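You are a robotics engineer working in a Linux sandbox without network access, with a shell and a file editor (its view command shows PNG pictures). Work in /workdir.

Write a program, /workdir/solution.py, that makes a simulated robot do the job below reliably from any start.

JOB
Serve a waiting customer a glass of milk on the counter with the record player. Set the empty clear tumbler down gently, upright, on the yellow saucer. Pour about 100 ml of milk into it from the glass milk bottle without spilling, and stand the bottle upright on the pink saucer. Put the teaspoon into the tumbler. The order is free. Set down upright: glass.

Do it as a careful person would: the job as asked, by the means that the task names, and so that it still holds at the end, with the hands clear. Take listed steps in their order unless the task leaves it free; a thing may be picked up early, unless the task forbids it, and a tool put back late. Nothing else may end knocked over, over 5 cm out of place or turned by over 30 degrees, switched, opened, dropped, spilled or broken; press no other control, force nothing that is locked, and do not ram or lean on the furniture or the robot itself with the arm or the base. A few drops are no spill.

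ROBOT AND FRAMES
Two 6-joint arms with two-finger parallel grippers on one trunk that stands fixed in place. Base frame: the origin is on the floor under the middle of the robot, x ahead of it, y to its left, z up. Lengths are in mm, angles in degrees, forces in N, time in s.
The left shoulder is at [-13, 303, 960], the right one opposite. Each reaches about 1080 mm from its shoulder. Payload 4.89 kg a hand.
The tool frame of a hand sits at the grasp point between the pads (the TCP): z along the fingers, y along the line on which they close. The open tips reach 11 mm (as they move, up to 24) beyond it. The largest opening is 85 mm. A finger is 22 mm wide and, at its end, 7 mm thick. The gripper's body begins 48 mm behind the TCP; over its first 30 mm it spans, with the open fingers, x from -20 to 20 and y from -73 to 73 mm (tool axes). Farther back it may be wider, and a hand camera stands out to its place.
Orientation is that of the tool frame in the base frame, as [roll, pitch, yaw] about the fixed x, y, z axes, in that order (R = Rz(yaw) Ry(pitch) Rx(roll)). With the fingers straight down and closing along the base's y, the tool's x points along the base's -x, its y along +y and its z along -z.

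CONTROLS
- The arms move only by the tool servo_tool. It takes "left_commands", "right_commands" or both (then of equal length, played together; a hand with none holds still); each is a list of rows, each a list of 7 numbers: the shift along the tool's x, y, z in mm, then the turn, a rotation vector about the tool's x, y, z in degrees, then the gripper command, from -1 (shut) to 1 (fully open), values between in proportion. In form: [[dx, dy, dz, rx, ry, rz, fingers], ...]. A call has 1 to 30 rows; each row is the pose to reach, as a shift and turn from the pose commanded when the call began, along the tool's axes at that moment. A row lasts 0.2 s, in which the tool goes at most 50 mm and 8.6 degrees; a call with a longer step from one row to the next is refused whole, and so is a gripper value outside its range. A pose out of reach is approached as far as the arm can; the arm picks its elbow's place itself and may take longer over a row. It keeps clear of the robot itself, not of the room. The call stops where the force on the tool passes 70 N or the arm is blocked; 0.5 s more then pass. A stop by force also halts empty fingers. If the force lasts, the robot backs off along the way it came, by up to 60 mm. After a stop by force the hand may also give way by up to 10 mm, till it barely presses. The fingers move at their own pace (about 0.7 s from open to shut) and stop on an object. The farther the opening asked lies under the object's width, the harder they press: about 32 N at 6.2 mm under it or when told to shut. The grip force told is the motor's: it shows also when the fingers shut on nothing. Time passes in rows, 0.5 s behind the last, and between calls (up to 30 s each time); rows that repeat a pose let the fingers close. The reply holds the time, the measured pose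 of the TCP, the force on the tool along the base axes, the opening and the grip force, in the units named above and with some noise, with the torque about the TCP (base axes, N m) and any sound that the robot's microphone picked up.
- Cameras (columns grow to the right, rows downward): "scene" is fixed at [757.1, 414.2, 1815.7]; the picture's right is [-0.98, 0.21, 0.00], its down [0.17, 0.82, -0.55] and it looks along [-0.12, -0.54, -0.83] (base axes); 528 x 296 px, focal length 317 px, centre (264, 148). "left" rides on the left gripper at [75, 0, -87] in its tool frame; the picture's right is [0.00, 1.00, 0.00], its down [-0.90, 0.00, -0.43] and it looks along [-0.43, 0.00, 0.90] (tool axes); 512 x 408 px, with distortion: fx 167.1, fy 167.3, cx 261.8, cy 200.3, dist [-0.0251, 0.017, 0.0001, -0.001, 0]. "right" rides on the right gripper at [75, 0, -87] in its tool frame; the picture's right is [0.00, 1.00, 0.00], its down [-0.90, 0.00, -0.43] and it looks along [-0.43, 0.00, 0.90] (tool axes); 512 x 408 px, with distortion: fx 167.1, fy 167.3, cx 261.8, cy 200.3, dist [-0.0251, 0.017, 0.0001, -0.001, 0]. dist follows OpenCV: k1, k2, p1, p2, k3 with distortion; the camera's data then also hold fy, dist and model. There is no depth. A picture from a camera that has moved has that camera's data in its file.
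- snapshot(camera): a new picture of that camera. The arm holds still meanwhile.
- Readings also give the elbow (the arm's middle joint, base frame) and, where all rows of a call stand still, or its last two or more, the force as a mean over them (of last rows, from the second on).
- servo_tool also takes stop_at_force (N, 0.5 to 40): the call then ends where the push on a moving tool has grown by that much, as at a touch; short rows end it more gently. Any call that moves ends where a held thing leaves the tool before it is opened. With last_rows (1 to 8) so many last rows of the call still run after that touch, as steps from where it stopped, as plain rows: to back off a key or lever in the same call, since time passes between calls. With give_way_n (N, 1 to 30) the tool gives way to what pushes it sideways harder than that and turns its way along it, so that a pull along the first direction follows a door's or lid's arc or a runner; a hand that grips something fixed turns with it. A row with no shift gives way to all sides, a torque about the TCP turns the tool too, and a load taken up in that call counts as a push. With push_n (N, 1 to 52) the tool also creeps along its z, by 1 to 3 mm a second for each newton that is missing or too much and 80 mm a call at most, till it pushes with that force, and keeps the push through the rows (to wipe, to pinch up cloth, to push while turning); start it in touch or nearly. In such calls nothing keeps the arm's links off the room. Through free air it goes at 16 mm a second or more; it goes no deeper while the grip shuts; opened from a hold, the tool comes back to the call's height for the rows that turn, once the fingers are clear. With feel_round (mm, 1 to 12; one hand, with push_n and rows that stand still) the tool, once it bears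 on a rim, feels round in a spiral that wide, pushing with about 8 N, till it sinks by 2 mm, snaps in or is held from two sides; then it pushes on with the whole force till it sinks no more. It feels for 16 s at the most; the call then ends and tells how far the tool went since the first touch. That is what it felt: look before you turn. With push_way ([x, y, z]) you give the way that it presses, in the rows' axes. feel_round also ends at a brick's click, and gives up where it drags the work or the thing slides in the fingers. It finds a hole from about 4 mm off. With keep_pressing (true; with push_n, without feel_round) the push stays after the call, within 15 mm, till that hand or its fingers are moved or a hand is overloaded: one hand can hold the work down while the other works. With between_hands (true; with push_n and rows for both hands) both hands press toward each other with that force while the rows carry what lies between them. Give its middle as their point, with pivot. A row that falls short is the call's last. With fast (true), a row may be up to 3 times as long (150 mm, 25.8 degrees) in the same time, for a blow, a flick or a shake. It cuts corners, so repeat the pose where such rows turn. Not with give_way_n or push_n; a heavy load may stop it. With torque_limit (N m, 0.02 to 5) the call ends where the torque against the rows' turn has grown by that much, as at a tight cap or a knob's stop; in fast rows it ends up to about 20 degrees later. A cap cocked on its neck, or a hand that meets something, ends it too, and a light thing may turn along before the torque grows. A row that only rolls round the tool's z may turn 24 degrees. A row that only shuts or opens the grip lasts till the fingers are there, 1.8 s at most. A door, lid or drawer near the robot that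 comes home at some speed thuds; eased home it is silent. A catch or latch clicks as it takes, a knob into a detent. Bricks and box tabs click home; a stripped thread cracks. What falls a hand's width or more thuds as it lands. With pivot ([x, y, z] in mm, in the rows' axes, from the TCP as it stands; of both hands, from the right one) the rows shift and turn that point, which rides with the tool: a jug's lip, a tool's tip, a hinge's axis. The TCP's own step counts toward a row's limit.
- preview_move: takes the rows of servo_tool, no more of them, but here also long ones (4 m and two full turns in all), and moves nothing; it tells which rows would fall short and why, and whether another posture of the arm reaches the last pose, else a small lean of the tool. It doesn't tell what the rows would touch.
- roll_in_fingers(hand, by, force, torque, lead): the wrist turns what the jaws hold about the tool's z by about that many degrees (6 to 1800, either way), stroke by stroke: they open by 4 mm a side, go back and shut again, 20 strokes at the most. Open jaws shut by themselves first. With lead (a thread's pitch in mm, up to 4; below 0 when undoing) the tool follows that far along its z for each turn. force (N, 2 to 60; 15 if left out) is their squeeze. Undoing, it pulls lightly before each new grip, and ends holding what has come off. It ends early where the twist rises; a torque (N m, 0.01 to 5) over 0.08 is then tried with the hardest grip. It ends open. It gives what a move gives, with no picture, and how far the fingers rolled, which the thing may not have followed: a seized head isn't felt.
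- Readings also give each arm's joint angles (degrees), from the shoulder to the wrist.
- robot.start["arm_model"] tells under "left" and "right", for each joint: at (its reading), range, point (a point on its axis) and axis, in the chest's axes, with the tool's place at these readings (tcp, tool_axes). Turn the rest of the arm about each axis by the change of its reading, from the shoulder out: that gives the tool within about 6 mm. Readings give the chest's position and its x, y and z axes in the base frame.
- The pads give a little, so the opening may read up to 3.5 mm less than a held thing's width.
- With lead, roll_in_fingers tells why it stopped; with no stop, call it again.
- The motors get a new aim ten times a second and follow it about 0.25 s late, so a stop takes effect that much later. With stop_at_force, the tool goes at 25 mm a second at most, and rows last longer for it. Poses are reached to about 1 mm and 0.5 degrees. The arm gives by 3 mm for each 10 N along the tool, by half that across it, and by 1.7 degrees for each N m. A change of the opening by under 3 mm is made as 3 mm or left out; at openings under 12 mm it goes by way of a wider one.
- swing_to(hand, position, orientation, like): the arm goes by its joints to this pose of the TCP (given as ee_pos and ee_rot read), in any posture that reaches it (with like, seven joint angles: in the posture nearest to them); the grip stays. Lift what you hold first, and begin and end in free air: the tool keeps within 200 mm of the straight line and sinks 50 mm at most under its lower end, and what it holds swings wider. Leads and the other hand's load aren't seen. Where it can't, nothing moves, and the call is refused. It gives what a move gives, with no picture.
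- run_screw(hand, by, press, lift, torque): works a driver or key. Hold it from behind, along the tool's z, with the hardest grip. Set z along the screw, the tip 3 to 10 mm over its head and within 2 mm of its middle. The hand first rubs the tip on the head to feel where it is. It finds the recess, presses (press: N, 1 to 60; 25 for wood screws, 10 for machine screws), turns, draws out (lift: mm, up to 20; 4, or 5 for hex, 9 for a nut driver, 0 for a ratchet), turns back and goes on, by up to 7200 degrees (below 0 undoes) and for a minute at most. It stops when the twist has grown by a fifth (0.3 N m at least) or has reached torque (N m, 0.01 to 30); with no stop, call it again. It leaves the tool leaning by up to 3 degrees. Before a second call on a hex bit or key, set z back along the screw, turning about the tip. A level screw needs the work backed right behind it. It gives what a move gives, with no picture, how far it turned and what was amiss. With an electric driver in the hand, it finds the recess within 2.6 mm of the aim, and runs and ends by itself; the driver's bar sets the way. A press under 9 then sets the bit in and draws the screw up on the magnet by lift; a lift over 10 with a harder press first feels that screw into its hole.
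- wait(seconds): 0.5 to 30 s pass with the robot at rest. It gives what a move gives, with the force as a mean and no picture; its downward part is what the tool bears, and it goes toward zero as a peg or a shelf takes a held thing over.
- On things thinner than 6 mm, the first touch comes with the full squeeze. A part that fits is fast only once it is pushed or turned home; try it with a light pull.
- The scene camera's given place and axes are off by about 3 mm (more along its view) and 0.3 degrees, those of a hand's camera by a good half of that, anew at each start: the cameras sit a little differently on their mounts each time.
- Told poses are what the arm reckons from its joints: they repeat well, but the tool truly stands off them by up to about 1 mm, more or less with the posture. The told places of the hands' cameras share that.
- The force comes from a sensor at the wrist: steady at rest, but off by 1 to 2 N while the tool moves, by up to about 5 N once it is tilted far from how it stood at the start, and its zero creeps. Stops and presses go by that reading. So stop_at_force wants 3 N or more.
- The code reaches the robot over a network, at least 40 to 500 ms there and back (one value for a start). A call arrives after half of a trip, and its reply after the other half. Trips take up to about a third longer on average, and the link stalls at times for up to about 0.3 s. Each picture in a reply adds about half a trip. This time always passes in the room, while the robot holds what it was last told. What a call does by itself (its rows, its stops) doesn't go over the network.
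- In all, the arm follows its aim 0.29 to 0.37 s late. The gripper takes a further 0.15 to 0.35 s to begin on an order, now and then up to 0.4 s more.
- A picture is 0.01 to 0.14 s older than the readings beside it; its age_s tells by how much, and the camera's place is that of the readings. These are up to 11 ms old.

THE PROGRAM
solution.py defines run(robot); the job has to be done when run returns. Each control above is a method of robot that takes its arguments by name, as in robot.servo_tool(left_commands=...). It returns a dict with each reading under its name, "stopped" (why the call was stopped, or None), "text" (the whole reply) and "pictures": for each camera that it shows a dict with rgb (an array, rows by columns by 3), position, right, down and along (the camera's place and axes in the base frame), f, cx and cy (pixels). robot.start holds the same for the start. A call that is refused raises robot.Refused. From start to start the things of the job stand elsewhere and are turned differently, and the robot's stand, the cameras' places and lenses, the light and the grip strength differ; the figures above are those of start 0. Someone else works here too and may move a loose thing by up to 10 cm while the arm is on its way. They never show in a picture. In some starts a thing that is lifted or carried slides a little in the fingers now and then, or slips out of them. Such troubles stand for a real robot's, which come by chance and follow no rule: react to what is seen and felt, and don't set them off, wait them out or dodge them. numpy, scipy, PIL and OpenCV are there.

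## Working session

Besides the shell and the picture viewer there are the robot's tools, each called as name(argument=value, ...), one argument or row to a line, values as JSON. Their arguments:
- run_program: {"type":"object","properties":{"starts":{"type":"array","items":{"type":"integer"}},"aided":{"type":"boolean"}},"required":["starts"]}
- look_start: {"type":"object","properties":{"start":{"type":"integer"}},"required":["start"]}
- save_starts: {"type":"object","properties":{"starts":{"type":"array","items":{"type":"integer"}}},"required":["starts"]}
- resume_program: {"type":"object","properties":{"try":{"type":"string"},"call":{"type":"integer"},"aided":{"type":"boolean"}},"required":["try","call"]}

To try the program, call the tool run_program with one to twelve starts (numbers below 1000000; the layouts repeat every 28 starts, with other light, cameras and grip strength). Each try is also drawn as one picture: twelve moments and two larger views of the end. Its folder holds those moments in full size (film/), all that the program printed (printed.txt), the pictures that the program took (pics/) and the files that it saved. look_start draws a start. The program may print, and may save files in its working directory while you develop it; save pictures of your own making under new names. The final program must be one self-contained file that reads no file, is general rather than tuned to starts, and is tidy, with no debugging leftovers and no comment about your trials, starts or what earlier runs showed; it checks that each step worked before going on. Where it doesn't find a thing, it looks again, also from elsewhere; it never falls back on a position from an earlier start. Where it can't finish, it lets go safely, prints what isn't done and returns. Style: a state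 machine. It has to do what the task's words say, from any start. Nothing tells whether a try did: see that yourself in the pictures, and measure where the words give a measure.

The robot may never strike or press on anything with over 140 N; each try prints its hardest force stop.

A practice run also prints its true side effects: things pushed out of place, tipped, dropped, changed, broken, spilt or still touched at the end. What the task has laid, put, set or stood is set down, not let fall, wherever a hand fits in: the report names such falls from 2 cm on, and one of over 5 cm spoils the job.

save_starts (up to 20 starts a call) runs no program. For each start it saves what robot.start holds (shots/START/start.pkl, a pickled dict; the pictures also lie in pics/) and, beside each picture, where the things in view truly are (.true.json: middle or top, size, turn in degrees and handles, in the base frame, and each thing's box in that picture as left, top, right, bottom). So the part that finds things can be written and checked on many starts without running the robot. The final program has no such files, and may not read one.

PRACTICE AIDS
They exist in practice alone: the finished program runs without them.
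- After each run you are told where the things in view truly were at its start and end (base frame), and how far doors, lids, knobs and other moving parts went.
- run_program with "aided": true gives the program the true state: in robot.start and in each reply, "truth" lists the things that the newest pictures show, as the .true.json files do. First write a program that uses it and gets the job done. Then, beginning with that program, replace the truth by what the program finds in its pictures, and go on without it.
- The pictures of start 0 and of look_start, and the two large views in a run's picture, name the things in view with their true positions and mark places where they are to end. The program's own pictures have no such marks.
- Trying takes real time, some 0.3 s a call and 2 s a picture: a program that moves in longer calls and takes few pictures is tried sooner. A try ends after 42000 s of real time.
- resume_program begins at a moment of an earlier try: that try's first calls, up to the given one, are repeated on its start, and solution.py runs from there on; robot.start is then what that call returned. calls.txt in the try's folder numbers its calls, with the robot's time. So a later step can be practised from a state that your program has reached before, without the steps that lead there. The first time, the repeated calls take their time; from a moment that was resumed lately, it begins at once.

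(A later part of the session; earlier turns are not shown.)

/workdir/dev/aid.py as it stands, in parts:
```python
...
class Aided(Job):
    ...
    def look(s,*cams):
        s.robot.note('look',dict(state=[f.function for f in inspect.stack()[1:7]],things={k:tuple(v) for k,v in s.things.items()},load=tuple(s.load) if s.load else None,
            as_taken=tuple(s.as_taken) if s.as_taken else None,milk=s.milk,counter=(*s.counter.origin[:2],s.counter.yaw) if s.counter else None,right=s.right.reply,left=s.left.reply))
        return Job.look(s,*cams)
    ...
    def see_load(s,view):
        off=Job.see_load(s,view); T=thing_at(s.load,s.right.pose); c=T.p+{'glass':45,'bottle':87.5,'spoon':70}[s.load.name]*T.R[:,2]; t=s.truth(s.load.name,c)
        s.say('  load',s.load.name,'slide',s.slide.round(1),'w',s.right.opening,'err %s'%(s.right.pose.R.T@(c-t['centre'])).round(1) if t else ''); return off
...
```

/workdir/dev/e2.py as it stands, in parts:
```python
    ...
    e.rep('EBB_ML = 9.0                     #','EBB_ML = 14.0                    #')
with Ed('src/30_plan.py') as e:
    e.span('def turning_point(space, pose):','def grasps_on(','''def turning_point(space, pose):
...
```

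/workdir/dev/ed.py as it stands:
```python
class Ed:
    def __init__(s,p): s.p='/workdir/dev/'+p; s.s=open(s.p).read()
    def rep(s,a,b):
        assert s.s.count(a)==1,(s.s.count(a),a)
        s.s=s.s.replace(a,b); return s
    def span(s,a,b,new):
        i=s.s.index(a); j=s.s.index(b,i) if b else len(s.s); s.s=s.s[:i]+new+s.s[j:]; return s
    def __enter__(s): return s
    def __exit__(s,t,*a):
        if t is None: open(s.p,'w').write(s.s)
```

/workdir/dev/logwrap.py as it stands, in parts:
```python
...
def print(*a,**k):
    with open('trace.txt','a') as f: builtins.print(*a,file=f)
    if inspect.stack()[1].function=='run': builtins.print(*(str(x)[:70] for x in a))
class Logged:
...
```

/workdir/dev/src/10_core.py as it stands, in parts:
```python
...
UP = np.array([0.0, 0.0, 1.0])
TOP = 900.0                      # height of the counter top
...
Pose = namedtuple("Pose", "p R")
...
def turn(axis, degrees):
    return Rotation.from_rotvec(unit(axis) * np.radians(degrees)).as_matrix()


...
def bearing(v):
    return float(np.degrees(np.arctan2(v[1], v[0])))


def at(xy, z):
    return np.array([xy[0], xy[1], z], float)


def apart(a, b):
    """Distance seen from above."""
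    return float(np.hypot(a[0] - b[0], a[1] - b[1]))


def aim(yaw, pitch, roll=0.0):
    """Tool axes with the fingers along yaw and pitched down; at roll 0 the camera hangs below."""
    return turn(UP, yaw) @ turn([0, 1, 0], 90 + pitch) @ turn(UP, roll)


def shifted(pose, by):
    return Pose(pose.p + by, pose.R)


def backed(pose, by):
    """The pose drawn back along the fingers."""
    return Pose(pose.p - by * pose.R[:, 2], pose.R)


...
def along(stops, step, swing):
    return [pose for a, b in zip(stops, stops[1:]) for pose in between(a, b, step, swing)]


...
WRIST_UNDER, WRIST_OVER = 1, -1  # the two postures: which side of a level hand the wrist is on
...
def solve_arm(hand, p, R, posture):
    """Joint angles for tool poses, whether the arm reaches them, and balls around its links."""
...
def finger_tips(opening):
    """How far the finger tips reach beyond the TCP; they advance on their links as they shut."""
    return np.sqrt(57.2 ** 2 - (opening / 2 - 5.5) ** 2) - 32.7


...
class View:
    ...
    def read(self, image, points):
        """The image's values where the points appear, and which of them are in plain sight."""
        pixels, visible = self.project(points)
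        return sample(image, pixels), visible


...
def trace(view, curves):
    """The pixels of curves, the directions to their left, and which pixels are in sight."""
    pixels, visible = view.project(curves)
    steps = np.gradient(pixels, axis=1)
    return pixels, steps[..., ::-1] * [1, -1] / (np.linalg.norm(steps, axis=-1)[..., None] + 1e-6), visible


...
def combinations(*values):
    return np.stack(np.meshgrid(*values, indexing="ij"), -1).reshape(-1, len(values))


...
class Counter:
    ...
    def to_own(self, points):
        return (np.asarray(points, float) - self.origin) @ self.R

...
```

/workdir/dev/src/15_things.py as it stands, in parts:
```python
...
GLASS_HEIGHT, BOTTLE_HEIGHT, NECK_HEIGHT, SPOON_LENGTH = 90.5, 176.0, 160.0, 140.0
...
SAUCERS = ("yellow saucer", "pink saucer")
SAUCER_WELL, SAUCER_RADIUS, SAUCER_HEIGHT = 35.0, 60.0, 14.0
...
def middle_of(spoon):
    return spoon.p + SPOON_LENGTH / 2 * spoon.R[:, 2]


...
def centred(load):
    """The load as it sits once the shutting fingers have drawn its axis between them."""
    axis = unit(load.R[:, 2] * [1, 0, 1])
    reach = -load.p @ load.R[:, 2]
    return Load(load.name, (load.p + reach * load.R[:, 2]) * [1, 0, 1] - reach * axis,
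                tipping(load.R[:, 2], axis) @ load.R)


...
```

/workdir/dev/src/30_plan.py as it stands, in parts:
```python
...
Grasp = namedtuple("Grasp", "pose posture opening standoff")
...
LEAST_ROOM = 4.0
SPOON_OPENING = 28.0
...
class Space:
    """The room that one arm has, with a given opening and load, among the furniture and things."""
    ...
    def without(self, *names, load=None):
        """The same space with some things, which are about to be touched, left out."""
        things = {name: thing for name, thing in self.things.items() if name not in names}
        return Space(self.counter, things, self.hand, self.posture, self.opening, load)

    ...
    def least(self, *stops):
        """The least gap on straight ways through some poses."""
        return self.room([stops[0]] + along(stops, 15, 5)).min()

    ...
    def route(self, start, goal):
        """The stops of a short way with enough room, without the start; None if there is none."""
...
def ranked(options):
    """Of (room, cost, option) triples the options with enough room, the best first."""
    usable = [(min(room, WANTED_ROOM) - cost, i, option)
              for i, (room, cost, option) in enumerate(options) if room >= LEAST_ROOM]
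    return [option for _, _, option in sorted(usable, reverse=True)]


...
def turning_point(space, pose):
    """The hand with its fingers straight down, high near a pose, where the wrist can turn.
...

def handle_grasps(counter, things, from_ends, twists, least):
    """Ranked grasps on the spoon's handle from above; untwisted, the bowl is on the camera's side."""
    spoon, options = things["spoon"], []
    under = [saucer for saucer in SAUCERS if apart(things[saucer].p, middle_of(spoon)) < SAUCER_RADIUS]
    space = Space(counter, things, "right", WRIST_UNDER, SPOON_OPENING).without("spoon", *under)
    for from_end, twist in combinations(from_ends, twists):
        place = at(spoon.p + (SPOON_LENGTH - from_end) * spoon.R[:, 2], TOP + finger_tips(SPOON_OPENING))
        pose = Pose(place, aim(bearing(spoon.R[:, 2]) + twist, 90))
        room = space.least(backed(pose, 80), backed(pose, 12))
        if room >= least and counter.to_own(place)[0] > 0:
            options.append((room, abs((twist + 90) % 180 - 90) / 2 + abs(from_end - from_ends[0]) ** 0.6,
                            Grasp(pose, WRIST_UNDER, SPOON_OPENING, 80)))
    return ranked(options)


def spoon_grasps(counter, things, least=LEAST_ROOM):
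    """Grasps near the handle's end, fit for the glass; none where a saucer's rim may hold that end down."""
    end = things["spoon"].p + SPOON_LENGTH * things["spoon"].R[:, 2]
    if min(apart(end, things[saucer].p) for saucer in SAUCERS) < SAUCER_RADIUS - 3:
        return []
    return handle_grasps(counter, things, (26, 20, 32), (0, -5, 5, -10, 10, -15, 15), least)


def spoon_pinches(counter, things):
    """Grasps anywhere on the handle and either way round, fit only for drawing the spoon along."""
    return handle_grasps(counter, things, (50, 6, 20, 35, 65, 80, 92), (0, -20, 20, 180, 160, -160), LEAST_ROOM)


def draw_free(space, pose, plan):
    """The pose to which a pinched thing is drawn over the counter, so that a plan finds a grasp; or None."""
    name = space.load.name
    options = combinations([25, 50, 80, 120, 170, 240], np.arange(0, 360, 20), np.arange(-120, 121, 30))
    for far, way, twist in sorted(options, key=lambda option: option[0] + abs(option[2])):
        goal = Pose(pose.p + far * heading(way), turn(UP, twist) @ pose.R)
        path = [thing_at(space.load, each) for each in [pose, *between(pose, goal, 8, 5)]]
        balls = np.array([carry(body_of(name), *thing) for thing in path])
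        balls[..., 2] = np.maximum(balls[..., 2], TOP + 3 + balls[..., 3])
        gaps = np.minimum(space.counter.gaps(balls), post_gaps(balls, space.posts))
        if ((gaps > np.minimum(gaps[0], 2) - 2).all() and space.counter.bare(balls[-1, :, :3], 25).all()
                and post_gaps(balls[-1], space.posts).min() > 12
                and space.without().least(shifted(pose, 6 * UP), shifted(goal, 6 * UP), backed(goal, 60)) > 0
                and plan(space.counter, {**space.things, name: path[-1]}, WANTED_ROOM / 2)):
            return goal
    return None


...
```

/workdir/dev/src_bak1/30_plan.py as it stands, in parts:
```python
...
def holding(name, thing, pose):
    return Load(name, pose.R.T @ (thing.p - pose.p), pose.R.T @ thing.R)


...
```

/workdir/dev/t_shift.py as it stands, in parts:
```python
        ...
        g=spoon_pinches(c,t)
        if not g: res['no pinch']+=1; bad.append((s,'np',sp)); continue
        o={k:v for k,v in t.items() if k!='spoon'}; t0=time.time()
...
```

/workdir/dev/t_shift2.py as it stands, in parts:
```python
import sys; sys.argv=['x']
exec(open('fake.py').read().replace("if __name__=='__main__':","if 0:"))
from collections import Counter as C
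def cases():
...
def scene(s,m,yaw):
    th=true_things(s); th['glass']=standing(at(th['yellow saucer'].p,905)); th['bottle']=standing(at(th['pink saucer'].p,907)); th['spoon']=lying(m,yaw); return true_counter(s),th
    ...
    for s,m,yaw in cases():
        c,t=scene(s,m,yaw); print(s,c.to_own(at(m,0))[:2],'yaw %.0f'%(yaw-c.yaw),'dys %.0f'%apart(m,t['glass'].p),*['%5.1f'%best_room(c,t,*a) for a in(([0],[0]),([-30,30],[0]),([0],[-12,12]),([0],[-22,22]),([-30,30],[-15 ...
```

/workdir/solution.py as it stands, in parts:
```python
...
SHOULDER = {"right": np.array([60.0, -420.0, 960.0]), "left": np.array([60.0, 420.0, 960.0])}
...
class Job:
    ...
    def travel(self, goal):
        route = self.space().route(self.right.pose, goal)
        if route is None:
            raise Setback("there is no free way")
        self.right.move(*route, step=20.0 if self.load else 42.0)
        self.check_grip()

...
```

View /workdir/dev/a.png

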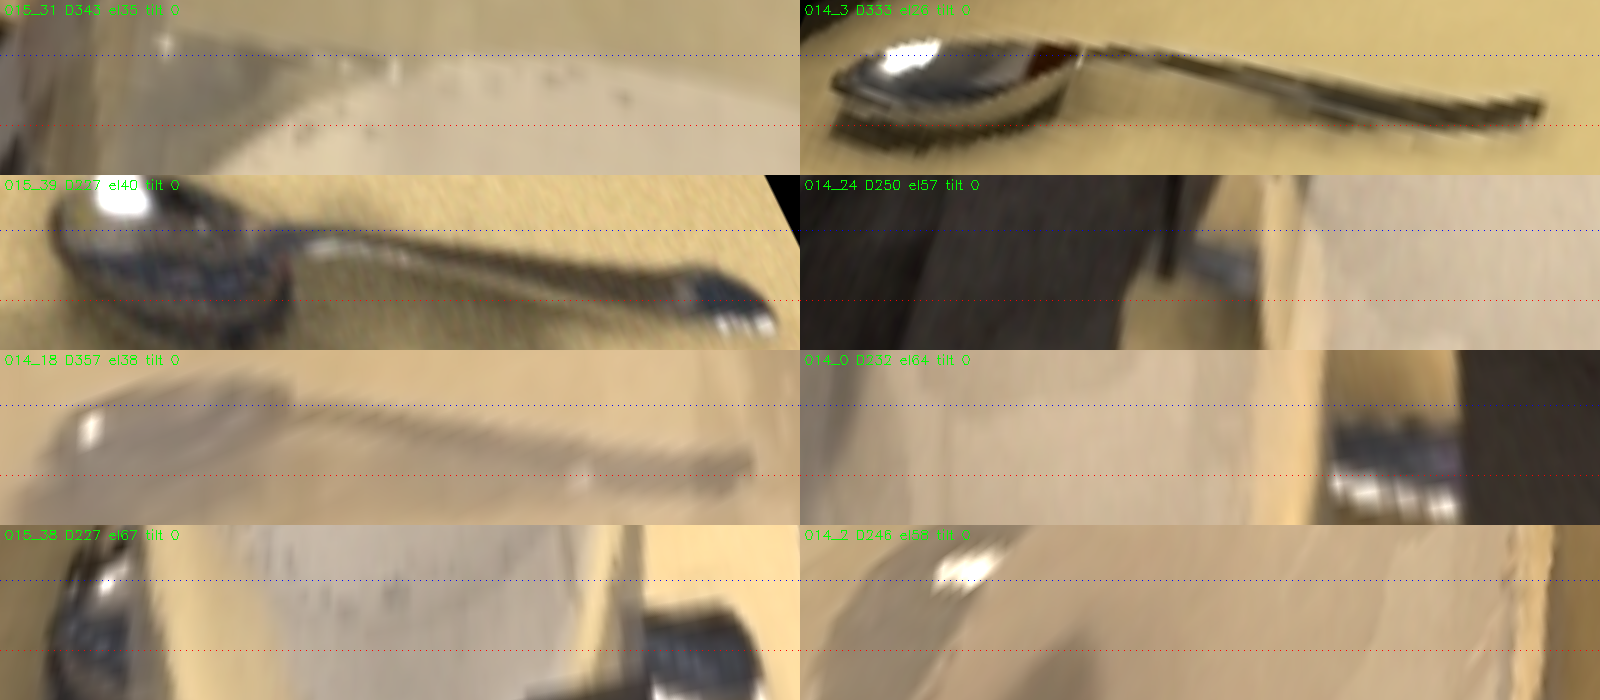

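```bash
cd /workdir/dev; export OMP_NUM_THREADS=1 OPENBLAS_NUM_THREADS=1
cat > e3.py <<'EOF'
from ed import Ed
with Ed('src/30_plan.py') as e:
    e.span('def handle_grasps(','def spoon_grasps(','''def handle_grasps(counter, things, least, from_ends, twists, slants=(0,), leans=(0,)):
    """Ranked grasps on the spoon's handle from above; untwisted, the bowl is on the camera's side."""
    spoon, axis, options = things["spoon"], things["spoon"].R[:, 2], []
    under = [saucer for saucer in SAUCERS if apart(things[saucer].p, middle_of(spoon)) < SAUCER_RADIUS]
    space = Space(counter, things, "right", WRIST_UNDER, SPOON_OPENING).without("spoon", *under)
    for from_end, twist, slant, lean in combinations(from_ends, twists, slants, leans):
        R = turn(axis, lean) @ aim(bearing(axis) + twist, 90 + slant)
        spot = at(spoon.p + (SPOON_LENGTH - from_end) * axis, TOP + abs(R[2, 1]) * (SPOON_OPENING / 2 + 7))
        pose = Pose(spot - R @ [-9 * np.sign(slant), 0, finger_tips(SPOON_OPENING)], R)
        room = space.least(backed(pose, 80), backed(pose, 12))
        if room >= least and counter.to_own(spot)[0] > 0 and space.least(backed(pose, -6)) > -20:
            options.append((room, abs((twist + 90) % 180 - 90) / 2 + abs(from_end - from_ends[0]) ** 0.6,
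                            Grasp(pose, WRIST_UNDER, SPOON_OPENING, 80)))
    return ranked(options)


''')
    e.rep("handle_grasps(counter, things, (26, 20, 32), (0, -5, 5, -10, 10, -15, 15), least)","handle_grasps(counter, things, least, (26, 20, 32), (0, -5, 5, -10, 10, -15, 15))")
    e.span('def spoon_pinches(','def draw_free(','''def spoon_pinches(counter, things):
    """Grasps anywhere on the handle, as upright as there is room for, fit only for drawing the spoon along."""
    pinches = partial(handle_grasps, counter, things, LEAST_ROOM)
    anywhere, twists = (50, 6, 20, 35, 65, 80, 92), (0, -20, 20, 180, 160, -160)
    return (pinches(anywhere, twists) or pinches(anywhere, twists, slants=(-30, 30))
            or pinches((50, 35, 65, 80), twists, slants=(0, -30, 30), leans=(-12, 12))
            or pinches((60, 40, 80), twists, leans=(-22, 22)))


''')
EOF
python e3.py
cat > t_shift3.py <<'EOF'
exec(open('t_shift2.py').read().replace("if __name__=='__main__':\n    for s,m","if 0:\n    for s,m"))
res=C(); tm=[]
for s,m,yaw in cases():
    c,t=scene(s,m,yaw); t0=time.time(); g=spoon_pinches(c,t); t1=time.time(); k='no pinch'
    if g:
        o={k:v for k,v in t.items() if k!='spoon'}; P=g[0].pose; sp=Space(c,t,'right',1,28)
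        k='no goal' if not draw_free(Space(c,o,'right',1,8,centred(holding('spoon',t['spoon'],P))),shifted(P,4*UP),spoon_grasps) else 'ok' if sp.route(turning_point(sp,P),backed(P,80)) else 'no route'
    res[k]+=1; tm.append((t1-t0,time.time()-t1))
    if k!='ok': print(s,k,c.to_own(at(m,0))[:2],'yaw %.0f'%(yaw-c.yaw),'dys %.0f'%apart(m,t['glass'].p),flush=True)
print(res,np.max(tm,0))
EOF
timeout 570 python t_shift3.py; grep -h "MOVED" ../runs/0{09,1[0-9]}*/trace.txt | python -c "
import sys,re,numpy as np
for l in sys.stdin:
    m=re.match(r'\s*MOVED \d+ \S+ (\S+) \[(.*?)\] \[(.*?)\] (\S+)',l); a,b=[np.array(x.split(),float) for x in m.group(2,3)]
    if np.linalg.norm(a-b)>15 and abs(a[2]-b[2])<1.5: print(m.group(1),a[:2],(b-a)[:2],round(np.linalg.norm(a-b)))
" | sort | uniq | tr '\n' ';'
```

```text
6 no route [ 226.4 -379.3] yaw 358 dys 280
9 no pinch [ 129.6 -422.4] yaw 258 dys 186
12 no pinch [ 199.4 -397.5] yaw 186 dys 250
Counter({'ok': 52, 'no pinch': 2, 'no route': 1}) [0.3 1.6]
glass [ 809. -121.] [47. 48.] 67;glass [856. -73.] [15. 14.] 21;saucer1 [630. 140.] [ 2. 16.] 16;grep: ../runs/009*/trace.txt: No such file or directory
```

```bash
cd /workdir/dev; export OMP_NUM_THREADS=1 OPENBLAS_NUM_THREADS=1
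python - <<'EOF'
from ed import Ed
with Ed('src/30_plan.py') as e:
    e.rep("and space.least(backed(pose, -6)) > -20:","and solve_arm(\"right\", *pose, WRIST_UNDER)[1]:")
import glob,re,numpy as np,os
for d in sorted(glob.glob('../runs/0*')):
    f=d+'/trace.txt' if os.path.exists(d+'/trace.txt') else d+'/printed.txt'
    if not os.path.exists(f): continue
    for l in open(f):
        m=re.search(r'MOVED \d+ (\S+) (\S+) \[(.*?)\] \[(.*?)\] (\S+) \[(.*?)\]',l)
        if not m: continue
        a,b,h=[np.array(x.replace(',',' ').split(),float) for x in m.group(3,4,6)]
        if np.linalg.norm(a-b)>15 and abs(a[2]-b[2])<1.5: print(d[8:],m.group(1),m.group(2),a[:2],(b-a)[:2],round(np.linalg.norm(a-b)))
EOF
```

```text
007_start1 20.4 glass [ 969. -247.] [ 8. 62.] 63
007_start1 22.0 glass [ 977. -185.] [ 5. 37.] 37
010_start10 27.3 glass [ 855. -140.] [-28. -49.] 56
010_start10 29.4 glass [ 827. -189.] [ -8. -13.] 15
010_start18 164.9 spoon [ 835. -231.] [-70.  10.] 71
010_start22 161.1 spoon [ 614. -405.] [36. 79.] 87
010_start7 27.0 glass [ 867. -261.] [ 87. -31.] 92
010_start8 25.6 glass [ 766. -255.] [-53.   3.] 53
010_start8 43.2 glass [ 686. -136.] [-44. -11.] 45
010_start8 45.3 glass [ 642. -147.] [14.  7.] 16
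011_start6 31.3 glass [ 809. -121.] [ 24. -54.] 59
012_start21 27.5 glass [ 793. -338.] [-26.  45.] 52
012_start24 178.7 spoon [ 633. -370.] [-31.  59.] 67
012_start25 25.0 glass [ 765. -236.] [ 51. -56.] 76
014_start1 352.0 spoon [ 672. -195.] [90. 32.] 96
014_start16 30.7 glass [ 938. -303.] [21. 54.] 58
014_start17 25.6 glass [ 836. -192.] [  5. -67.] 67
014_start22 256.9 spoon [ 614. -405.] [ 11. -53.] 54
014_start3 30.0 glass [ 945. -298.] [-13.  60.] 61
014_start3 32.3 glass [ 932. -238.] [-4. 23.] 23
014_start8 26.1 glass [ 766. -255.] [ 46. -40.] 61
015_start34 26.1 glass [ 809. -121.] [47. 48.] 67
015_start34 27.9 glass [856. -73.] [15. 14.] 21
015_start42 118.6 saucer1 [630. 140.] [ 2. 16.] 16
```

```bash
cd /workdir/dev; cat > sptest.py <<'EOF'

FROM_END=FE
def spoon_grasps(counter, things, least=LEAST_ROOM):
    return handle_grasps(counter, things, least, (FROM_END,), (0, -5, 5, -10, 10, -15, 15))
class SpoonTest(Aided):
    n=0; out=[]
    def choose(s):
        s.n+=1
        return s.take_spoon if s.n<=2 else None
    def place_spoon(s):
        a=s.slide[2]; P=s.right.pose
        s.travel(Pose(at(P.p,TOP+200),aim(bearing(P.p-SHOULDER['right'])-8,35)))
        s.see_load(*s.look('right')); s.out.append('%.0f/%.0f/w%.0f'%(a,s.slide[2],s.right.opening))
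        if s.n==2: s.setbacks=99
        return s.recover
def run(robot):
    np.set_printoptions(suppress=True,linewidth=200)
    robot=Logged(robot); robot.job=SpoonTest(robot); robot.job.run(); print(' '.join(robot.job.out))
EOF
cat src/*.py logwrap.py aid.py > ../solution.py; sed 's/=FE$/=26/' sptest.py >> ../solution.py
```

```text
(no output)
```

run_program(
  starts=[68,73,78,42,16,39,61,57],
  aided=true,
)

```text
start 68: the program ran to its end; ended at 494 s after 211 calls; force stops 0; side effects: teaspoon on the floor; picture: runs/024_start68/film.png
truly, at the start (base frame, mm): glass middle [777.0, -278.0, 945.0], turned 68.0 degrees; saucer middle [806.0, -128.0, 907.0], turned -91.0 degrees; milk bottle middle [1020.0, -202.0, 987.0], turned -57.0 degrees; saucer middle [668.0, -76.0, 907.0], turned -90.0 degrees; teaspoon middle [670.0, -350.0, 907.0], turned -73.0 degrees; record player power switch middle [773.0, -415.0, 975.0], turned to -0.0 degrees (shut 0.0, open 50.0)
truly, at the end (base frame, mm): glass middle [777.0, -278.0, 945.0], turned 68.0 degrees; saucer middle [806.0, -128.0, 907.0], turned -91.0 degrees; milk bottle middle [1020.0, -202.0, 987.0], turned -57.0 degrees; saucer middle [668.0, -76.0, 907.0], turned -90.0 degrees; teaspoon middle [425.0, -494.0, 7.0], turned -50.0 degrees; wine tap middle [935.0, 20.0, 1242.0], turned to 0.0 degrees (shut 0.0, open 55.0); record player power switch middle [773.0, -415.0, 975.0], turned to -0.0 degrees (shut 0.0, open 50.0)
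truly, parts that move: record player power switch turns from 0 (shut) to 50 (open) degrees: -0 at the start, -0 to -0 on the way, -0 at the end; record platter turns from 0 (shut) to 360 (open) degrees: -0 at the start, -0 to -0 on the way, -0 at the end; record speed dial turns from 0 (shut) to 90 (open) degrees: 0 at the start, 0 to 0 on the way, 0 at the end; wine tap turns from 0 (shut) to 55 (open) degrees: 0 at the start, 0 to 0 on the way, 0 at the end; ribbon print button slides from 0 (shut) to 3 (open) mm: -0 at the start, -0 to -0 on the way, -0 at the end; wrapping fifth column first drawer slides from 0 (shut) to 408 (open) mm: 0 at the start, 0 to 0 on the way, 0 at the end; tone arm turns from 0 (shut) to 41 (open) degrees: 0 at the start, 0 to 0 on the way, 0 at the end
take_spoon: a move was stopped: stopped in row 18 (right hand): the he
survey: the spoon isn't seen
survey: the spoon isn't seen
survey: the spoon isn't seen
survey: the spoon isn't seen
survey: the spoon isn't seen
survey: the spoon isn't seen
survey: the spoon isn't seen
survey: the spoon isn't seen
survey: the spoon isn't seen
survey: the spoon isn't seen
survey: the spoon isn't seen
Not done: the tumbler isn't on the yellow saucer; only 0 ml of milk ar
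-1/-1/w9

start 73: the program ran to its end; ended at 160 s after 67 calls; force stops 0; side effects: none; picture: runs/024_start73/film.png
truly, at the start (base frame, mm): glass middle [836.0, -192.0, 945.0], turned 14.0 degrees; saucer middle [670.0, -95.0, 907.0], turned 89.0 degrees; milk bottle middle [991.0, -20.0, 987.0], turned -24.0 degrees; saucer middle [653.0, 109.0, 907.0], turned -33.0 degrees; teaspoon middle [615.0, -437.0, 907.0], turned 118.0 degrees; record player power switch middle [723.0, -365.0, 975.0], turned to -0.0 degrees (shut 0.0, open 50.0); wine tap middle [885.0, 70.0, 1242.0], turned to 0.0 degrees (shut 0.0, open 55.0)
truly, at the end (base frame, mm): glass middle [836.0, -192.0, 945.0], turned 14.0 degrees; saucer middle [670.0, -95.0, 907.0], turned 89.0 degrees; milk bottle middle [991.0, -20.0, 987.0], turned -24.0 degrees; saucer middle [653.0, 109.0, 907.0], turned -33.0 degrees; teaspoon middle [660.0, -262.0, 907.0], turned 110.0 degrees; record player power switch middle [723.0, -365.0, 975.0], turned to -0.0 degrees (shut 0.0, open 50.0); record platter middle [880.0, -510.0, 970.0], turned to -0.0 degrees (shut 0.0, open 360.0); record player middle [875.0, -550.0, 942.0], turned -90.0 degrees; record speed dial middle [688.0, -660.0, 936.0], turned to 0.0 degrees (shut 0.0, open 90.0); wine tap middle [885.0, 70.0, 1242.0], turned to 0.0 degrees (shut 0.0, open 55.0)
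truly, parts that move: record player power switch turns from 0 (shut) to 50 (open) degrees: -0 at the start, -0 to -0 on the way, -0 at the end; wine tap turns from 0 (shut) to 55 (open) degrees: 0 at the start, 0 to 0 on the way, 0 at the end; record platter turns from 0 (shut) to 360 (open) degrees: -0 at the start, -0 to -0 on the way, -0 at the end; record speed dial turns from 0 (shut) to 90 (open) degrees: 0 at the start, 0 to 0 on the way, 0 at the end; ribbon print button slides from 0 (shut) to 3 (open) mm: -0 at the start, -0 to -0 on the way, -0 at the end; tone arm turns from 0 (shut) to 41 (open) degrees: 0 at the start, 0 to 0 on the way, 0 at the end; wrapping fifth column first drawer slides from 0 (shut) to 408 (open) mm: 0 at the start, 0 to 0 on the way, 0 at the end
recover: a move was stopped: stopped in row 7 (right hand): the held t
Not done: the tumbler isn't on the yellow saucer; only 0 ml of milk ar
2/2/w8 -6/-7/w3

start 78: the program ran to its end; ended at 144 s after 63 calls; force stops 0; side effects: none; picture: runs/024_start78/film.png
truly, at the start (base frame, mm): glass middle [930.0, -270.0, 945.0], turned 180.0 degrees; saucer middle [775.0, -282.0, 907.0], turned 167.0 degrees; milk bottle middle [721.0, -109.0, 987.0], turned -86.0 degrees; saucer middle [655.0, 74.0, 907.0], turned -26.0 degrees; teaspoon middle [614.0, -405.0, 907.0], turned -66.0 degrees; record player power switch middle [723.0, -415.0, 975.0], turned to -0.0 degrees (shut 0.0, open 50.0)
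truly, at the end (base frame, mm): glass middle [930.0, -270.0, 945.0], turned 180.0 degrees; saucer middle [775.0, -282.0, 907.0], turned 167.0 degrees; milk bottle middle [721.0, -109.0, 987.0], turned -86.0 degrees; saucer middle [655.0, 74.0, 907.0], turned -26.0 degrees; teaspoon middle [599.0, -385.0, 907.0], turned -78.0 degrees; record player power switch middle [723.0, -415.0, 975.0], turned to -0.0 degrees (shut 0.0, open 50.0); record platter middle [880.0, -560.0, 970.0], turned to -0.0 degrees (shut 0.0, open 360.0); record speed dial middle [688.0, -710.0, 936.0], turned to 0.0 degrees (shut 0.0, open 90.0); record player middle [875.0, -600.0, 942.0], turned -90.0 degrees
truly, parts that move: record player power switch turns from 0 (shut) to 50 (open) degrees: -0 at the start, -0 to -0 on the way, -0 at the end; record platter turns from 0 (shut) to 360 (open) degrees: -0 at the start, -0 to -0 on the way, -0 at the end; record speed dial turns from 0 (shut) to 90 (open) degrees: 0 at the start, 0 to 0 on the way, 0 at the end; wine tap turns from 0 (shut) to 55 (open) degrees: 0 at the start, 0 to 0 on the way, 0 at the end; ribbon print button slides from 0 (shut) to 3 (open) mm: -0 at the start, -0 to -0 on the way, -0 at the end; wrapping fifth column first drawer slides from 0 (shut) to 408 (open) mm: 0 at the start, 0 to 0 on the way, 0 at the end; tone arm turns from 0 (shut) to 41 (open) degrees: 0 at the start, 0 to 0 on the way, 0 at the end
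take_spoon: a move was stopped: stopped in row 4 (right hand): the hel
Not done: the tumbler isn't on the yellow saucer; only 0 ml of milk ar
10/-1/w2

start 42: the program ran to its end; ended at 117 s after 69 calls; force stops 0; side effects: none; picture: runs/024_start42/film.png
truly, at the start (base frame, mm): glass middle [935.0, -111.0, 945.0], turned 88.0 degrees; saucer middle [640.0, -49.0, 907.0], turned -29.0 degrees; milk bottle middle [828.0, -79.0, 987.0], turned 171.0 degrees; saucer middle [630.0, 145.0, 907.0], turned 26.0 degrees; teaspoon middle [681.0, -266.0, 907.0], turned 168.0 degrees
truly, at the end (base frame, mm): glass middle [935.0, -111.0, 945.0], turned 88.0 degrees; saucer middle [640.0, -49.0, 907.0], turned -29.0 degrees; milk bottle middle [828.0, -79.0, 987.0], turned 171.0 degrees; saucer middle [630.0, 145.0, 907.0], turned 26.0 degrees; teaspoon middle [677.0, -269.0, 907.0], turned 167.0 degrees; wine tap middle [885.0, 70.0, 1242.0], turned to 0.0 degrees (shut 0.0, open 55.0)
truly, parts that move: record player power switch turns from 0 (shut) to 50 (open) degrees: -0 at the start, -0 to -0 on the way, -0 at the end; record platter turns from 0 (shut) to 360 (open) degrees: -0 at the start, -0 to -0 on the way, -0 at the end; record speed dial turns from 0 (shut) to 90 (open) degrees: 0 at the start, 0 to 0 on the way, 0 at the end; wine tap turns from 0 (shut) to 55 (open) degrees: 0 at the start, 0 to 0 on the way, 0 at the end; ribbon print button slides from 0 (shut) to 3 (open) mm: -0 at the start, -0 to -0 on the way, -0 at the end; wrapping fifth column first drawer slides from 0 (shut) to 408 (open) mm: 0 at the start, 0 to 0 on the way, 0 at the end; tone arm turns from 0 (shut) to 41 (open) degrees: 0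 at the start, 0 to 0 on the way, 0 at the end
take_spoon: a move was stopped: stopped in row 5 (right hand): the hel
Not done: the tumbler isn't on the yellow saucer; only 0 ml of milk ar
1/2/w9

start 16: the program ran to its end; ended at 148 s after 72 calls; force stops 0; side effects: none; picture: runs/024_start16/film.png
truly, at the start (base frame, mm): glass middle [938.0, -303.0, 945.0], turned -85.0 degrees; saucer middle [718.0, -148.0, 907.0], turned -91.0 degrees; milk bottle middle [1049.0, -312.0, 987.0], turned -168.0 degrees; saucer middle [637.0, 83.0, 907.0], turned 127.0 degrees; teaspoon middle [596.0, -246.0, 907.0], turned 111.0 degrees; record player power switch middle [723.0, -415.0, 975.0], turned to -0.0 degrees (shut 0.0, open 50.0)
truly, at the end (base frame, mm): glass middle [938.0, -303.0, 945.0], turned -85.0 degrees; saucer middle [718.0, -148.0, 907.0], turned -91.0 degrees; milk bottle middle [1049.0, -312.0, 987.0], turned -168.0 degrees; saucer middle [637.0, 83.0, 907.0], turned 127.0 degrees; teaspoon middle [629.0, -334.0, 907.0], turned 112.0 degrees; wine tap middle [885.0, 20.0, 1242.0], turned to 0.0 degrees (shut 0.0, open 55.0)
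truly, parts that move: record player power switch turns from 0 (shut) to 50 (open) degrees: -0 at the start, -0 to -0 on the way, -0 at the end; record platter turns from 0 (shut) to 360 (open) degrees: -0 at the start, -0 to -0 on the way, -0 at the end; record speed dial turns from 0 (shut) to 90 (open) degrees: 0 at the start, 0 to 0 on the way, 0 at the end; wine tap turns from 0 (shut) to 55 (open) degrees: 0 at the start, 0 to 0 on the way, 0 at the end; ribbon print button slides from 0 (shut) to 3 (open) mm: -0 at the start, -0 to -0 on the way, -0 at the end; wrapping fifth column first drawer slides from 0 (shut) to 408 (open) mm: 0 at the start, 0 to 0 on the way, 0 at the end; tone arm turns from 0 (shut) to 41 (open) degrees: 0 at the start, 0 to 0 on the way, 0 at the end
take_spoon: the spoon isn't in the hand
Not done: the tumbler isn't on the yellow saucer; only 0 ml of milk ar
3/3/w9

start 39: the program ran to its end; ended at 146 s after 63 calls; force stops 0; side effects: none; picture: runs/024_start39/film.png
truly, at the start (base frame, mm): glass middle [998.0, -178.0, 945.0], turned 23.0 degrees; saucer middle [648.0, 14.0, 907.0], turned -100.0 degrees; milk bottle middle [847.0, -20.0, 987.0], turned -34.0 degrees; saucer middle [643.0, 216.0, 907.0], turned 141.0 degrees; teaspoon middle [655.0, -139.0, 907.0], turned 110.0 degrees; wine tap middle [885.0, 120.0, 1242.0], turned to 0.0 degrees (shut 0.0, open 55.0)
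truly, at the end (base frame, mm): glass middle [998.0, -178.0, 945.0], turned 23.0 degrees; saucer middle [648.0, 14.0, 907.0], turned -100.0 degrees; milk bottle middle [847.0, -20.0, 987.0], turned -34.0 degrees; saucer middle [643.0, 216.0, 907.0], turned 141.0 degrees; teaspoon middle [727.0, -189.0, 907.0], turned 121.0 degrees; record player power switch middle [723.0, -315.0, 975.0], turned to -0.0 degrees (shut 0.0, open 50.0); record platter middle [880.0, -460.0, 970.0], turned to -0.0 degrees (shut 0.0, open 360.0); wine tap middle [885.0, 120.0, 1242.0], turned to 0.0 degrees (shut 0.0, open 55.0); record player middle [875.0, -500.0, 942.0], turned -90.0 degrees; open tote middle [1023.0, -151.0, 1553.0], turned -92.0 degrees
truly, parts that move: wine tap turns from 0 (shut) to 55 (open) degrees: 0 at the start, 0 to 0 on the way, 0 at the end; record player power switch turns from 0 (shut) to 50 (open) degrees: -0 at the start, -0 to -0 on the way, -0 at the end; record platter turns from 0 (shut) to 360 (open) degrees: -0 at the start, -0 to -0 on the way, -0 at the end; record speed dial turns from 0 (shut) to 90 (open) degrees: 0 at the start, 0 to 0 on the way, 0 at the end; ribbon print button slides from 0 (shut) to 3 (open) mm: -0 at the start, -0 to -0 on the way, -0 at the end; wrapping fifth column first drawer slides from 0 (shut) to 408 (open) mm: 0 at the start, 0 to 0 on the way, 0 at the end; tone arm turns from 0 (shut) to 41 (open) degrees: 0 at the start, 0 to 0 on the way, 0 at the end
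take_spoon: the spoon isn't in the hand
Not done: the tumbler isn't on the yellow saucer; only 0 ml of milk ar
-3/-3/w3

start 61: the program ran to its end; ended at 109 s after 56 calls; force stops 0; side effects: none; picture: runs/024_start61/film.png
truly, at the start (base frame, mm): glass middle [927.0, -257.0, 945.0], turned -113.0 degrees; saucer middle [723.0, -167.0, 907.0], turned 58.0 degrees; milk bottle middle [1066.0, -266.0, 987.0], turned 32.0 degrees; saucer middle [656.0, 120.0, 907.0], turned 25.0 degrees; teaspoon middle [614.0, -323.0, 907.0], turned -21.0 degrees; record player power switch middle [723.0, -365.0, 975.0], turned to -0.0 degrees (shut 0.0, open 50.0); wine tap middle [885.0, 70.0, 1242.0], turned to 0.0 degrees (shut 0.0, open 55.0)
truly, at the end (base frame, mm): glass middle [927.0, -257.0, 945.0], turned -113.0 degrees; saucer middle [723.0, -167.0, 907.0], turned 58.0 degrees; milk bottle middle [1066.0, -266.0, 987.0], turned 32.0 degrees; saucer middle [656.0, 120.0, 907.0], turned 25.0 degrees; teaspoon middle [806.0, -217.0, 908.0], turned -75.0 degrees; wine tap middle [885.0, 70.0, 1242.0], turned to 0.0 degrees (shut 0.0, open 55.0)
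truly, parts that move: record player power switch turns from 0 (shut) to 50 (open) degrees: -0 at the start, -0 to -0 on the way, -0 at the end; wine tap turns from 0 (shut) to 55 (open) degrees: 0 at the start, 0 to 0 on the way, 0 at the end; record platter turns from 0 (shut) to 360 (open) degrees: -0 at the start, -0 to -0 on the way, -0 at the end; record speed dial turns from 0 (shut) to 90 (open) degrees: 0 at the start, 0 to 0 on the way, 0 at the end; ribbon print button slides from 0 (shut) to 3 (open) mm: -0 at the start, -0 to -0 on the way, -0 at the end; wrapping fifth column first drawer slides from 0 (shut) to 408 (open) mm: 0 at the start, 0 to 0 on the way, 0 at the end; tone arm turns from 0 (shut) to 41 (open) degrees: 0 at the start, 0 to 0 on the way, 0 at the end
recover: a move was stopped: stopped in row 6 (right hand): the held t
take_spoon: there is no room to grasp the spoon
Not done: the tumbler isn't on the yellow saucer; only 0 ml of milk ar
1/-1/w9

start 57: the program ran to its end; ended at 173 s after 66 calls; force stops 0; side effects: none; picture: runs/024_start57/film.png
truly, at the start (base frame, mm): glass middle [969.0, -247.0, 945.0], turned 11.0 degrees; saucer middle [757.0, -69.0, 907.0], turned 24.0 degrees; milk bottle middle [1084.0, -249.0, 987.0], turned 19.0 degrees; saucer middle [660.0, 142.0, 907.0], turned 118.0 degrees; teaspoon middle [672.0, -195.0, 907.0], turned 8.0 degrees; record player power switch middle [723.0, -365.0, 975.0], turned to -0.0 degrees (shut 0.0, open 50.0); wine tap middle [885.0, 70.0, 1242.0], turned to 0.0 degrees (shut 0.0, open 55.0)
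truly, at the end (base frame, mm): glass middle [969.0, -247.0, 945.0], turned 11.0 degrees; saucer middle [757.0, -69.0, 907.0], turned 24.0 degrees; milk bottle middle [1084.0, -249.0, 987.0], turned 19.0 degrees; saucer middle [660.0, 142.0, 907.0], turned 118.0 degrees; teaspoon middle [913.0, -183.0, 908.0], turned -17.0 degrees; record player power switch middle [723.0, -365.0, 975.0], turned to -0.0 degrees (shut 0.0, open 50.0); wine tap middle [885.0, 70.0, 1242.0], turned to 0.0 degrees (shut 0.0, open 55.0); record platter middle [880.0, -510.0, 970.0], turned to -0.0 degrees (shut 0.0, open 360.0); open tote middle [1023.0, -201.0, 1553.0], turned -92.0 degrees; record player middle [875.0, -550.0, 942.0], turned -90.0 degrees
truly, parts that move: record player power switch turns from 0 (shut) to 50 (open) degrees: -0 at the start, -0 to -0 on the way, -0 at the end; wine tap turns from 0 (shut) to 55 (open) degrees: 0 at the start, 0 to 0 on the way, 0 at the end; record platter turns from 0 (shut) to 360 (open) degrees: -0 at the start, -0 to -0 on the way, -0 at the end; record speed dial turns from 0 (shut) to 90 (open) degrees: 0 at the start, 0 to 0 on the way, 0 at the end; ribbon print button slides from 0 (shut) to 3 (open) mm: -0 at the start, -0 to -0 on the way, -0 at the end; wrapping fifth column first drawer slides from 0 (shut) to 408 (open) mm: 0 at the start, 0 to 0 on the way, 0 at the end; tone arm turns from 0 (shut) to 41 (open) degrees: 0 at the start, 0 to 0 on the way, 0 at the end
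recover: there is no free way
recover: a move was stopped: stopped in row 26 (right hand): the held 
Not done: the tumbler isn't on the yellow saucer; only 0 ml of milk ar
1/2/w9 3/-6/w2
```

```bash
cd /workdir/dev; ls; wc -l src/*.py; ls ../runs | tail -30; diff <(cat src/*.py) final_023.py | head -150
```

```text
a.png
aid.py
b.png
b4.pkl
base.py
calls.py
common.py
data.py
e1.py
e10.py
e2.py
e3.py
e4.py
e5.py
e6.py
e7.py
e8.py
e9.py
ed.py
ex1.py
ex2.py
exp_pour.py
f0.txt
f1.txt
f2.txt
fake.py
final_018.py
final_023.py
h1.txt
h2.txt
handle.pkl
lb_terms.pkl
logwrap.py
m0.png
m1.png
m2.png
marg0.pkl
marg1.pkl
measure.py
mont.py
multi.py
o0.txt
o1.txt
o2.txt
o_mv.txt
o_shift.txt
ortho.py
p1.py
p2.py
p3.py
rect.py
sb1.pkl
sb2.pkl
show.py
snaps.py
sp7.pkl
sp_terms.pkl
spcases.pkl
sptest.py
src
src_bak1
src_bak_0103
src_bak_0103b
src_bak_0103c
src_bak_0103d
src_bak_0103e
summ.py
t1.py
t10.py
t11.py
t12.py
t13.py
t14.py
t15.py
t16.py
t17.py
t18.py
t19.py
t2.py
t20.py
t21.py
t22.py
t23.py
t24.py
t25.py
t26.py
t27.py
t28.py
t29.py
t3.py
t30.py
t31.py
t4.py
t5.py
t6.py
t7.py
t8.py
t9.py
t_b2.py
t_b3.py
t_b4.py
t_b5.py
t_b6.py
t_b7.py
t_b8.py
t_counter.py
t_edge.py
t_fall.py
t_fall2.py
t_fall3.py
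t_fall4.py
t_fs.py
t_fs2.py
t_g60.py
t_h.py
t_h2.py
t_h3.py
t_hb.py
t_held.py
t_hough.py
t_lb.py
t_lb2.py
t_lb3.py
t_marg.py
t_marg2.py
t_mv.py
t_near.py
t_neck.py
t_neck2.py
t_neck3.py
t_plan.py
t_prof.py
t_sb.py
t_sb2.py
t_sg.py
t_shift.py
t_shift2.py
t_shift3.py
t_sp0.py
t_sp1.py
t_sp10.py
t_sp11.py
t_sp2.py
t_sp3.py
t_sp4.py
t_sp5.py
t_sp6.py
t_sp7.py
t_sp8.py
t_sp9.py
t_survey.py
t_tap.py
t_tap2.py
t_tilt.py
t_watch.py
t_wrap.py
t_wt.py
t_x.py
unused.py
  503 src/10_core.py
  116 src/15_things.py
  320 src/20_see.py
  389 src/30_plan.py
   80 src/40_drive.py
  537 src/50_job.py
 1945 total
018_start62
018_start63
018_start64
018_start65
018_start66
018_start67
019_start57
020_start18
021_start61
022_start61
023_start68
023_start69
023_start70
023_start71
023_start72
023_start73
023_start74
023_start75
023_start76
023_start77
023_start78
023_start79
024_start16
024_start39
024_start42
024_start57
024_start61
024_start68
024_start73
024_start78
1148c1148
< def handle_grasps(counter, things, least, from_ends, twists, slants=(0,), leans=(0,)):
---
> def handle_grasps(counter, things, from_ends, twists, least):
1150c1150
<     spoon, axis, options = things["spoon"], things["spoon"].R[:, 2], []
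---
>     spoon, options = things["spoon"], []
1153,1156c1153,1155
<     for from_end, twist, slant, lean in combinations(from_ends, twists, slants, leans):
<         R = turn(axis, lean) @ aim(bearing(axis) + twist, 90 + slant)
<         spot = at(spoon.p + (SPOON_LENGTH - from_end) * axis, TOP + abs(R[2, 1]) * (SPOON_OPENING / 2 + 7))
<         pose = Pose(spot - R @ [-9 * np.sign(slant), 0, finger_tips(SPOON_OPENING)], R)
---
>     for from_end, twist in combinations(from_ends, twists):
>         place = at(spoon.p + (SPOON_LENGTH - from_end) * spoon.R[:, 2], TOP + finger_tips(SPOON_OPENING))
>         pose = Pose(place, aim(bearing(spoon.R[:, 2]) + twist, 90))
1158c1157
<         if room >= least and counter.to_own(spot)[0] > 0 and solve_arm("right", *pose, WRIST_UNDER)[1]:
---
>         if room >= least and counter.to_own(place)[0] > 0:
1169c1168
<     return handle_grasps(counter, things, least, (26, 20, 32), (0, -5, 5, -10, 10, -15, 15))
---
>     return handle_grasps(counter, things, (26, 20, 32), (0, -5, 5, -10, 10, -15, 15), least)
1173,1178c1172,1173
<     """Grasps anywhere on the handle, as upright as there is room for, fit only for drawing the spoon along."""
<     pinches = partial(handle_grasps, counter, things, LEAST_ROOM)
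<     anywhere, twists = (50, 6, 20, 35, 65, 80, 92), (0, -20, 20, 180, 160, -160)
<     return (pinches(anywhere, twists) or pinches(anywhere, twists, slants=(-30, 30))
<             or pinches((50, 35, 65, 80), twists, slants=(0, -30, 30), leans=(-12, 12))
<             or pinches((60, 40, 80), twists, leans=(-22, 22)))
---
>     """Grasps anywhere on the handle and either way round, fit only for drawing the spoon along."""
>     return handle_grasps(counter, things, (50, 6, 20, 35, 65, 80, 92), (0, -20, 20, 180, 160, -160), LEAST_ROOM)
```

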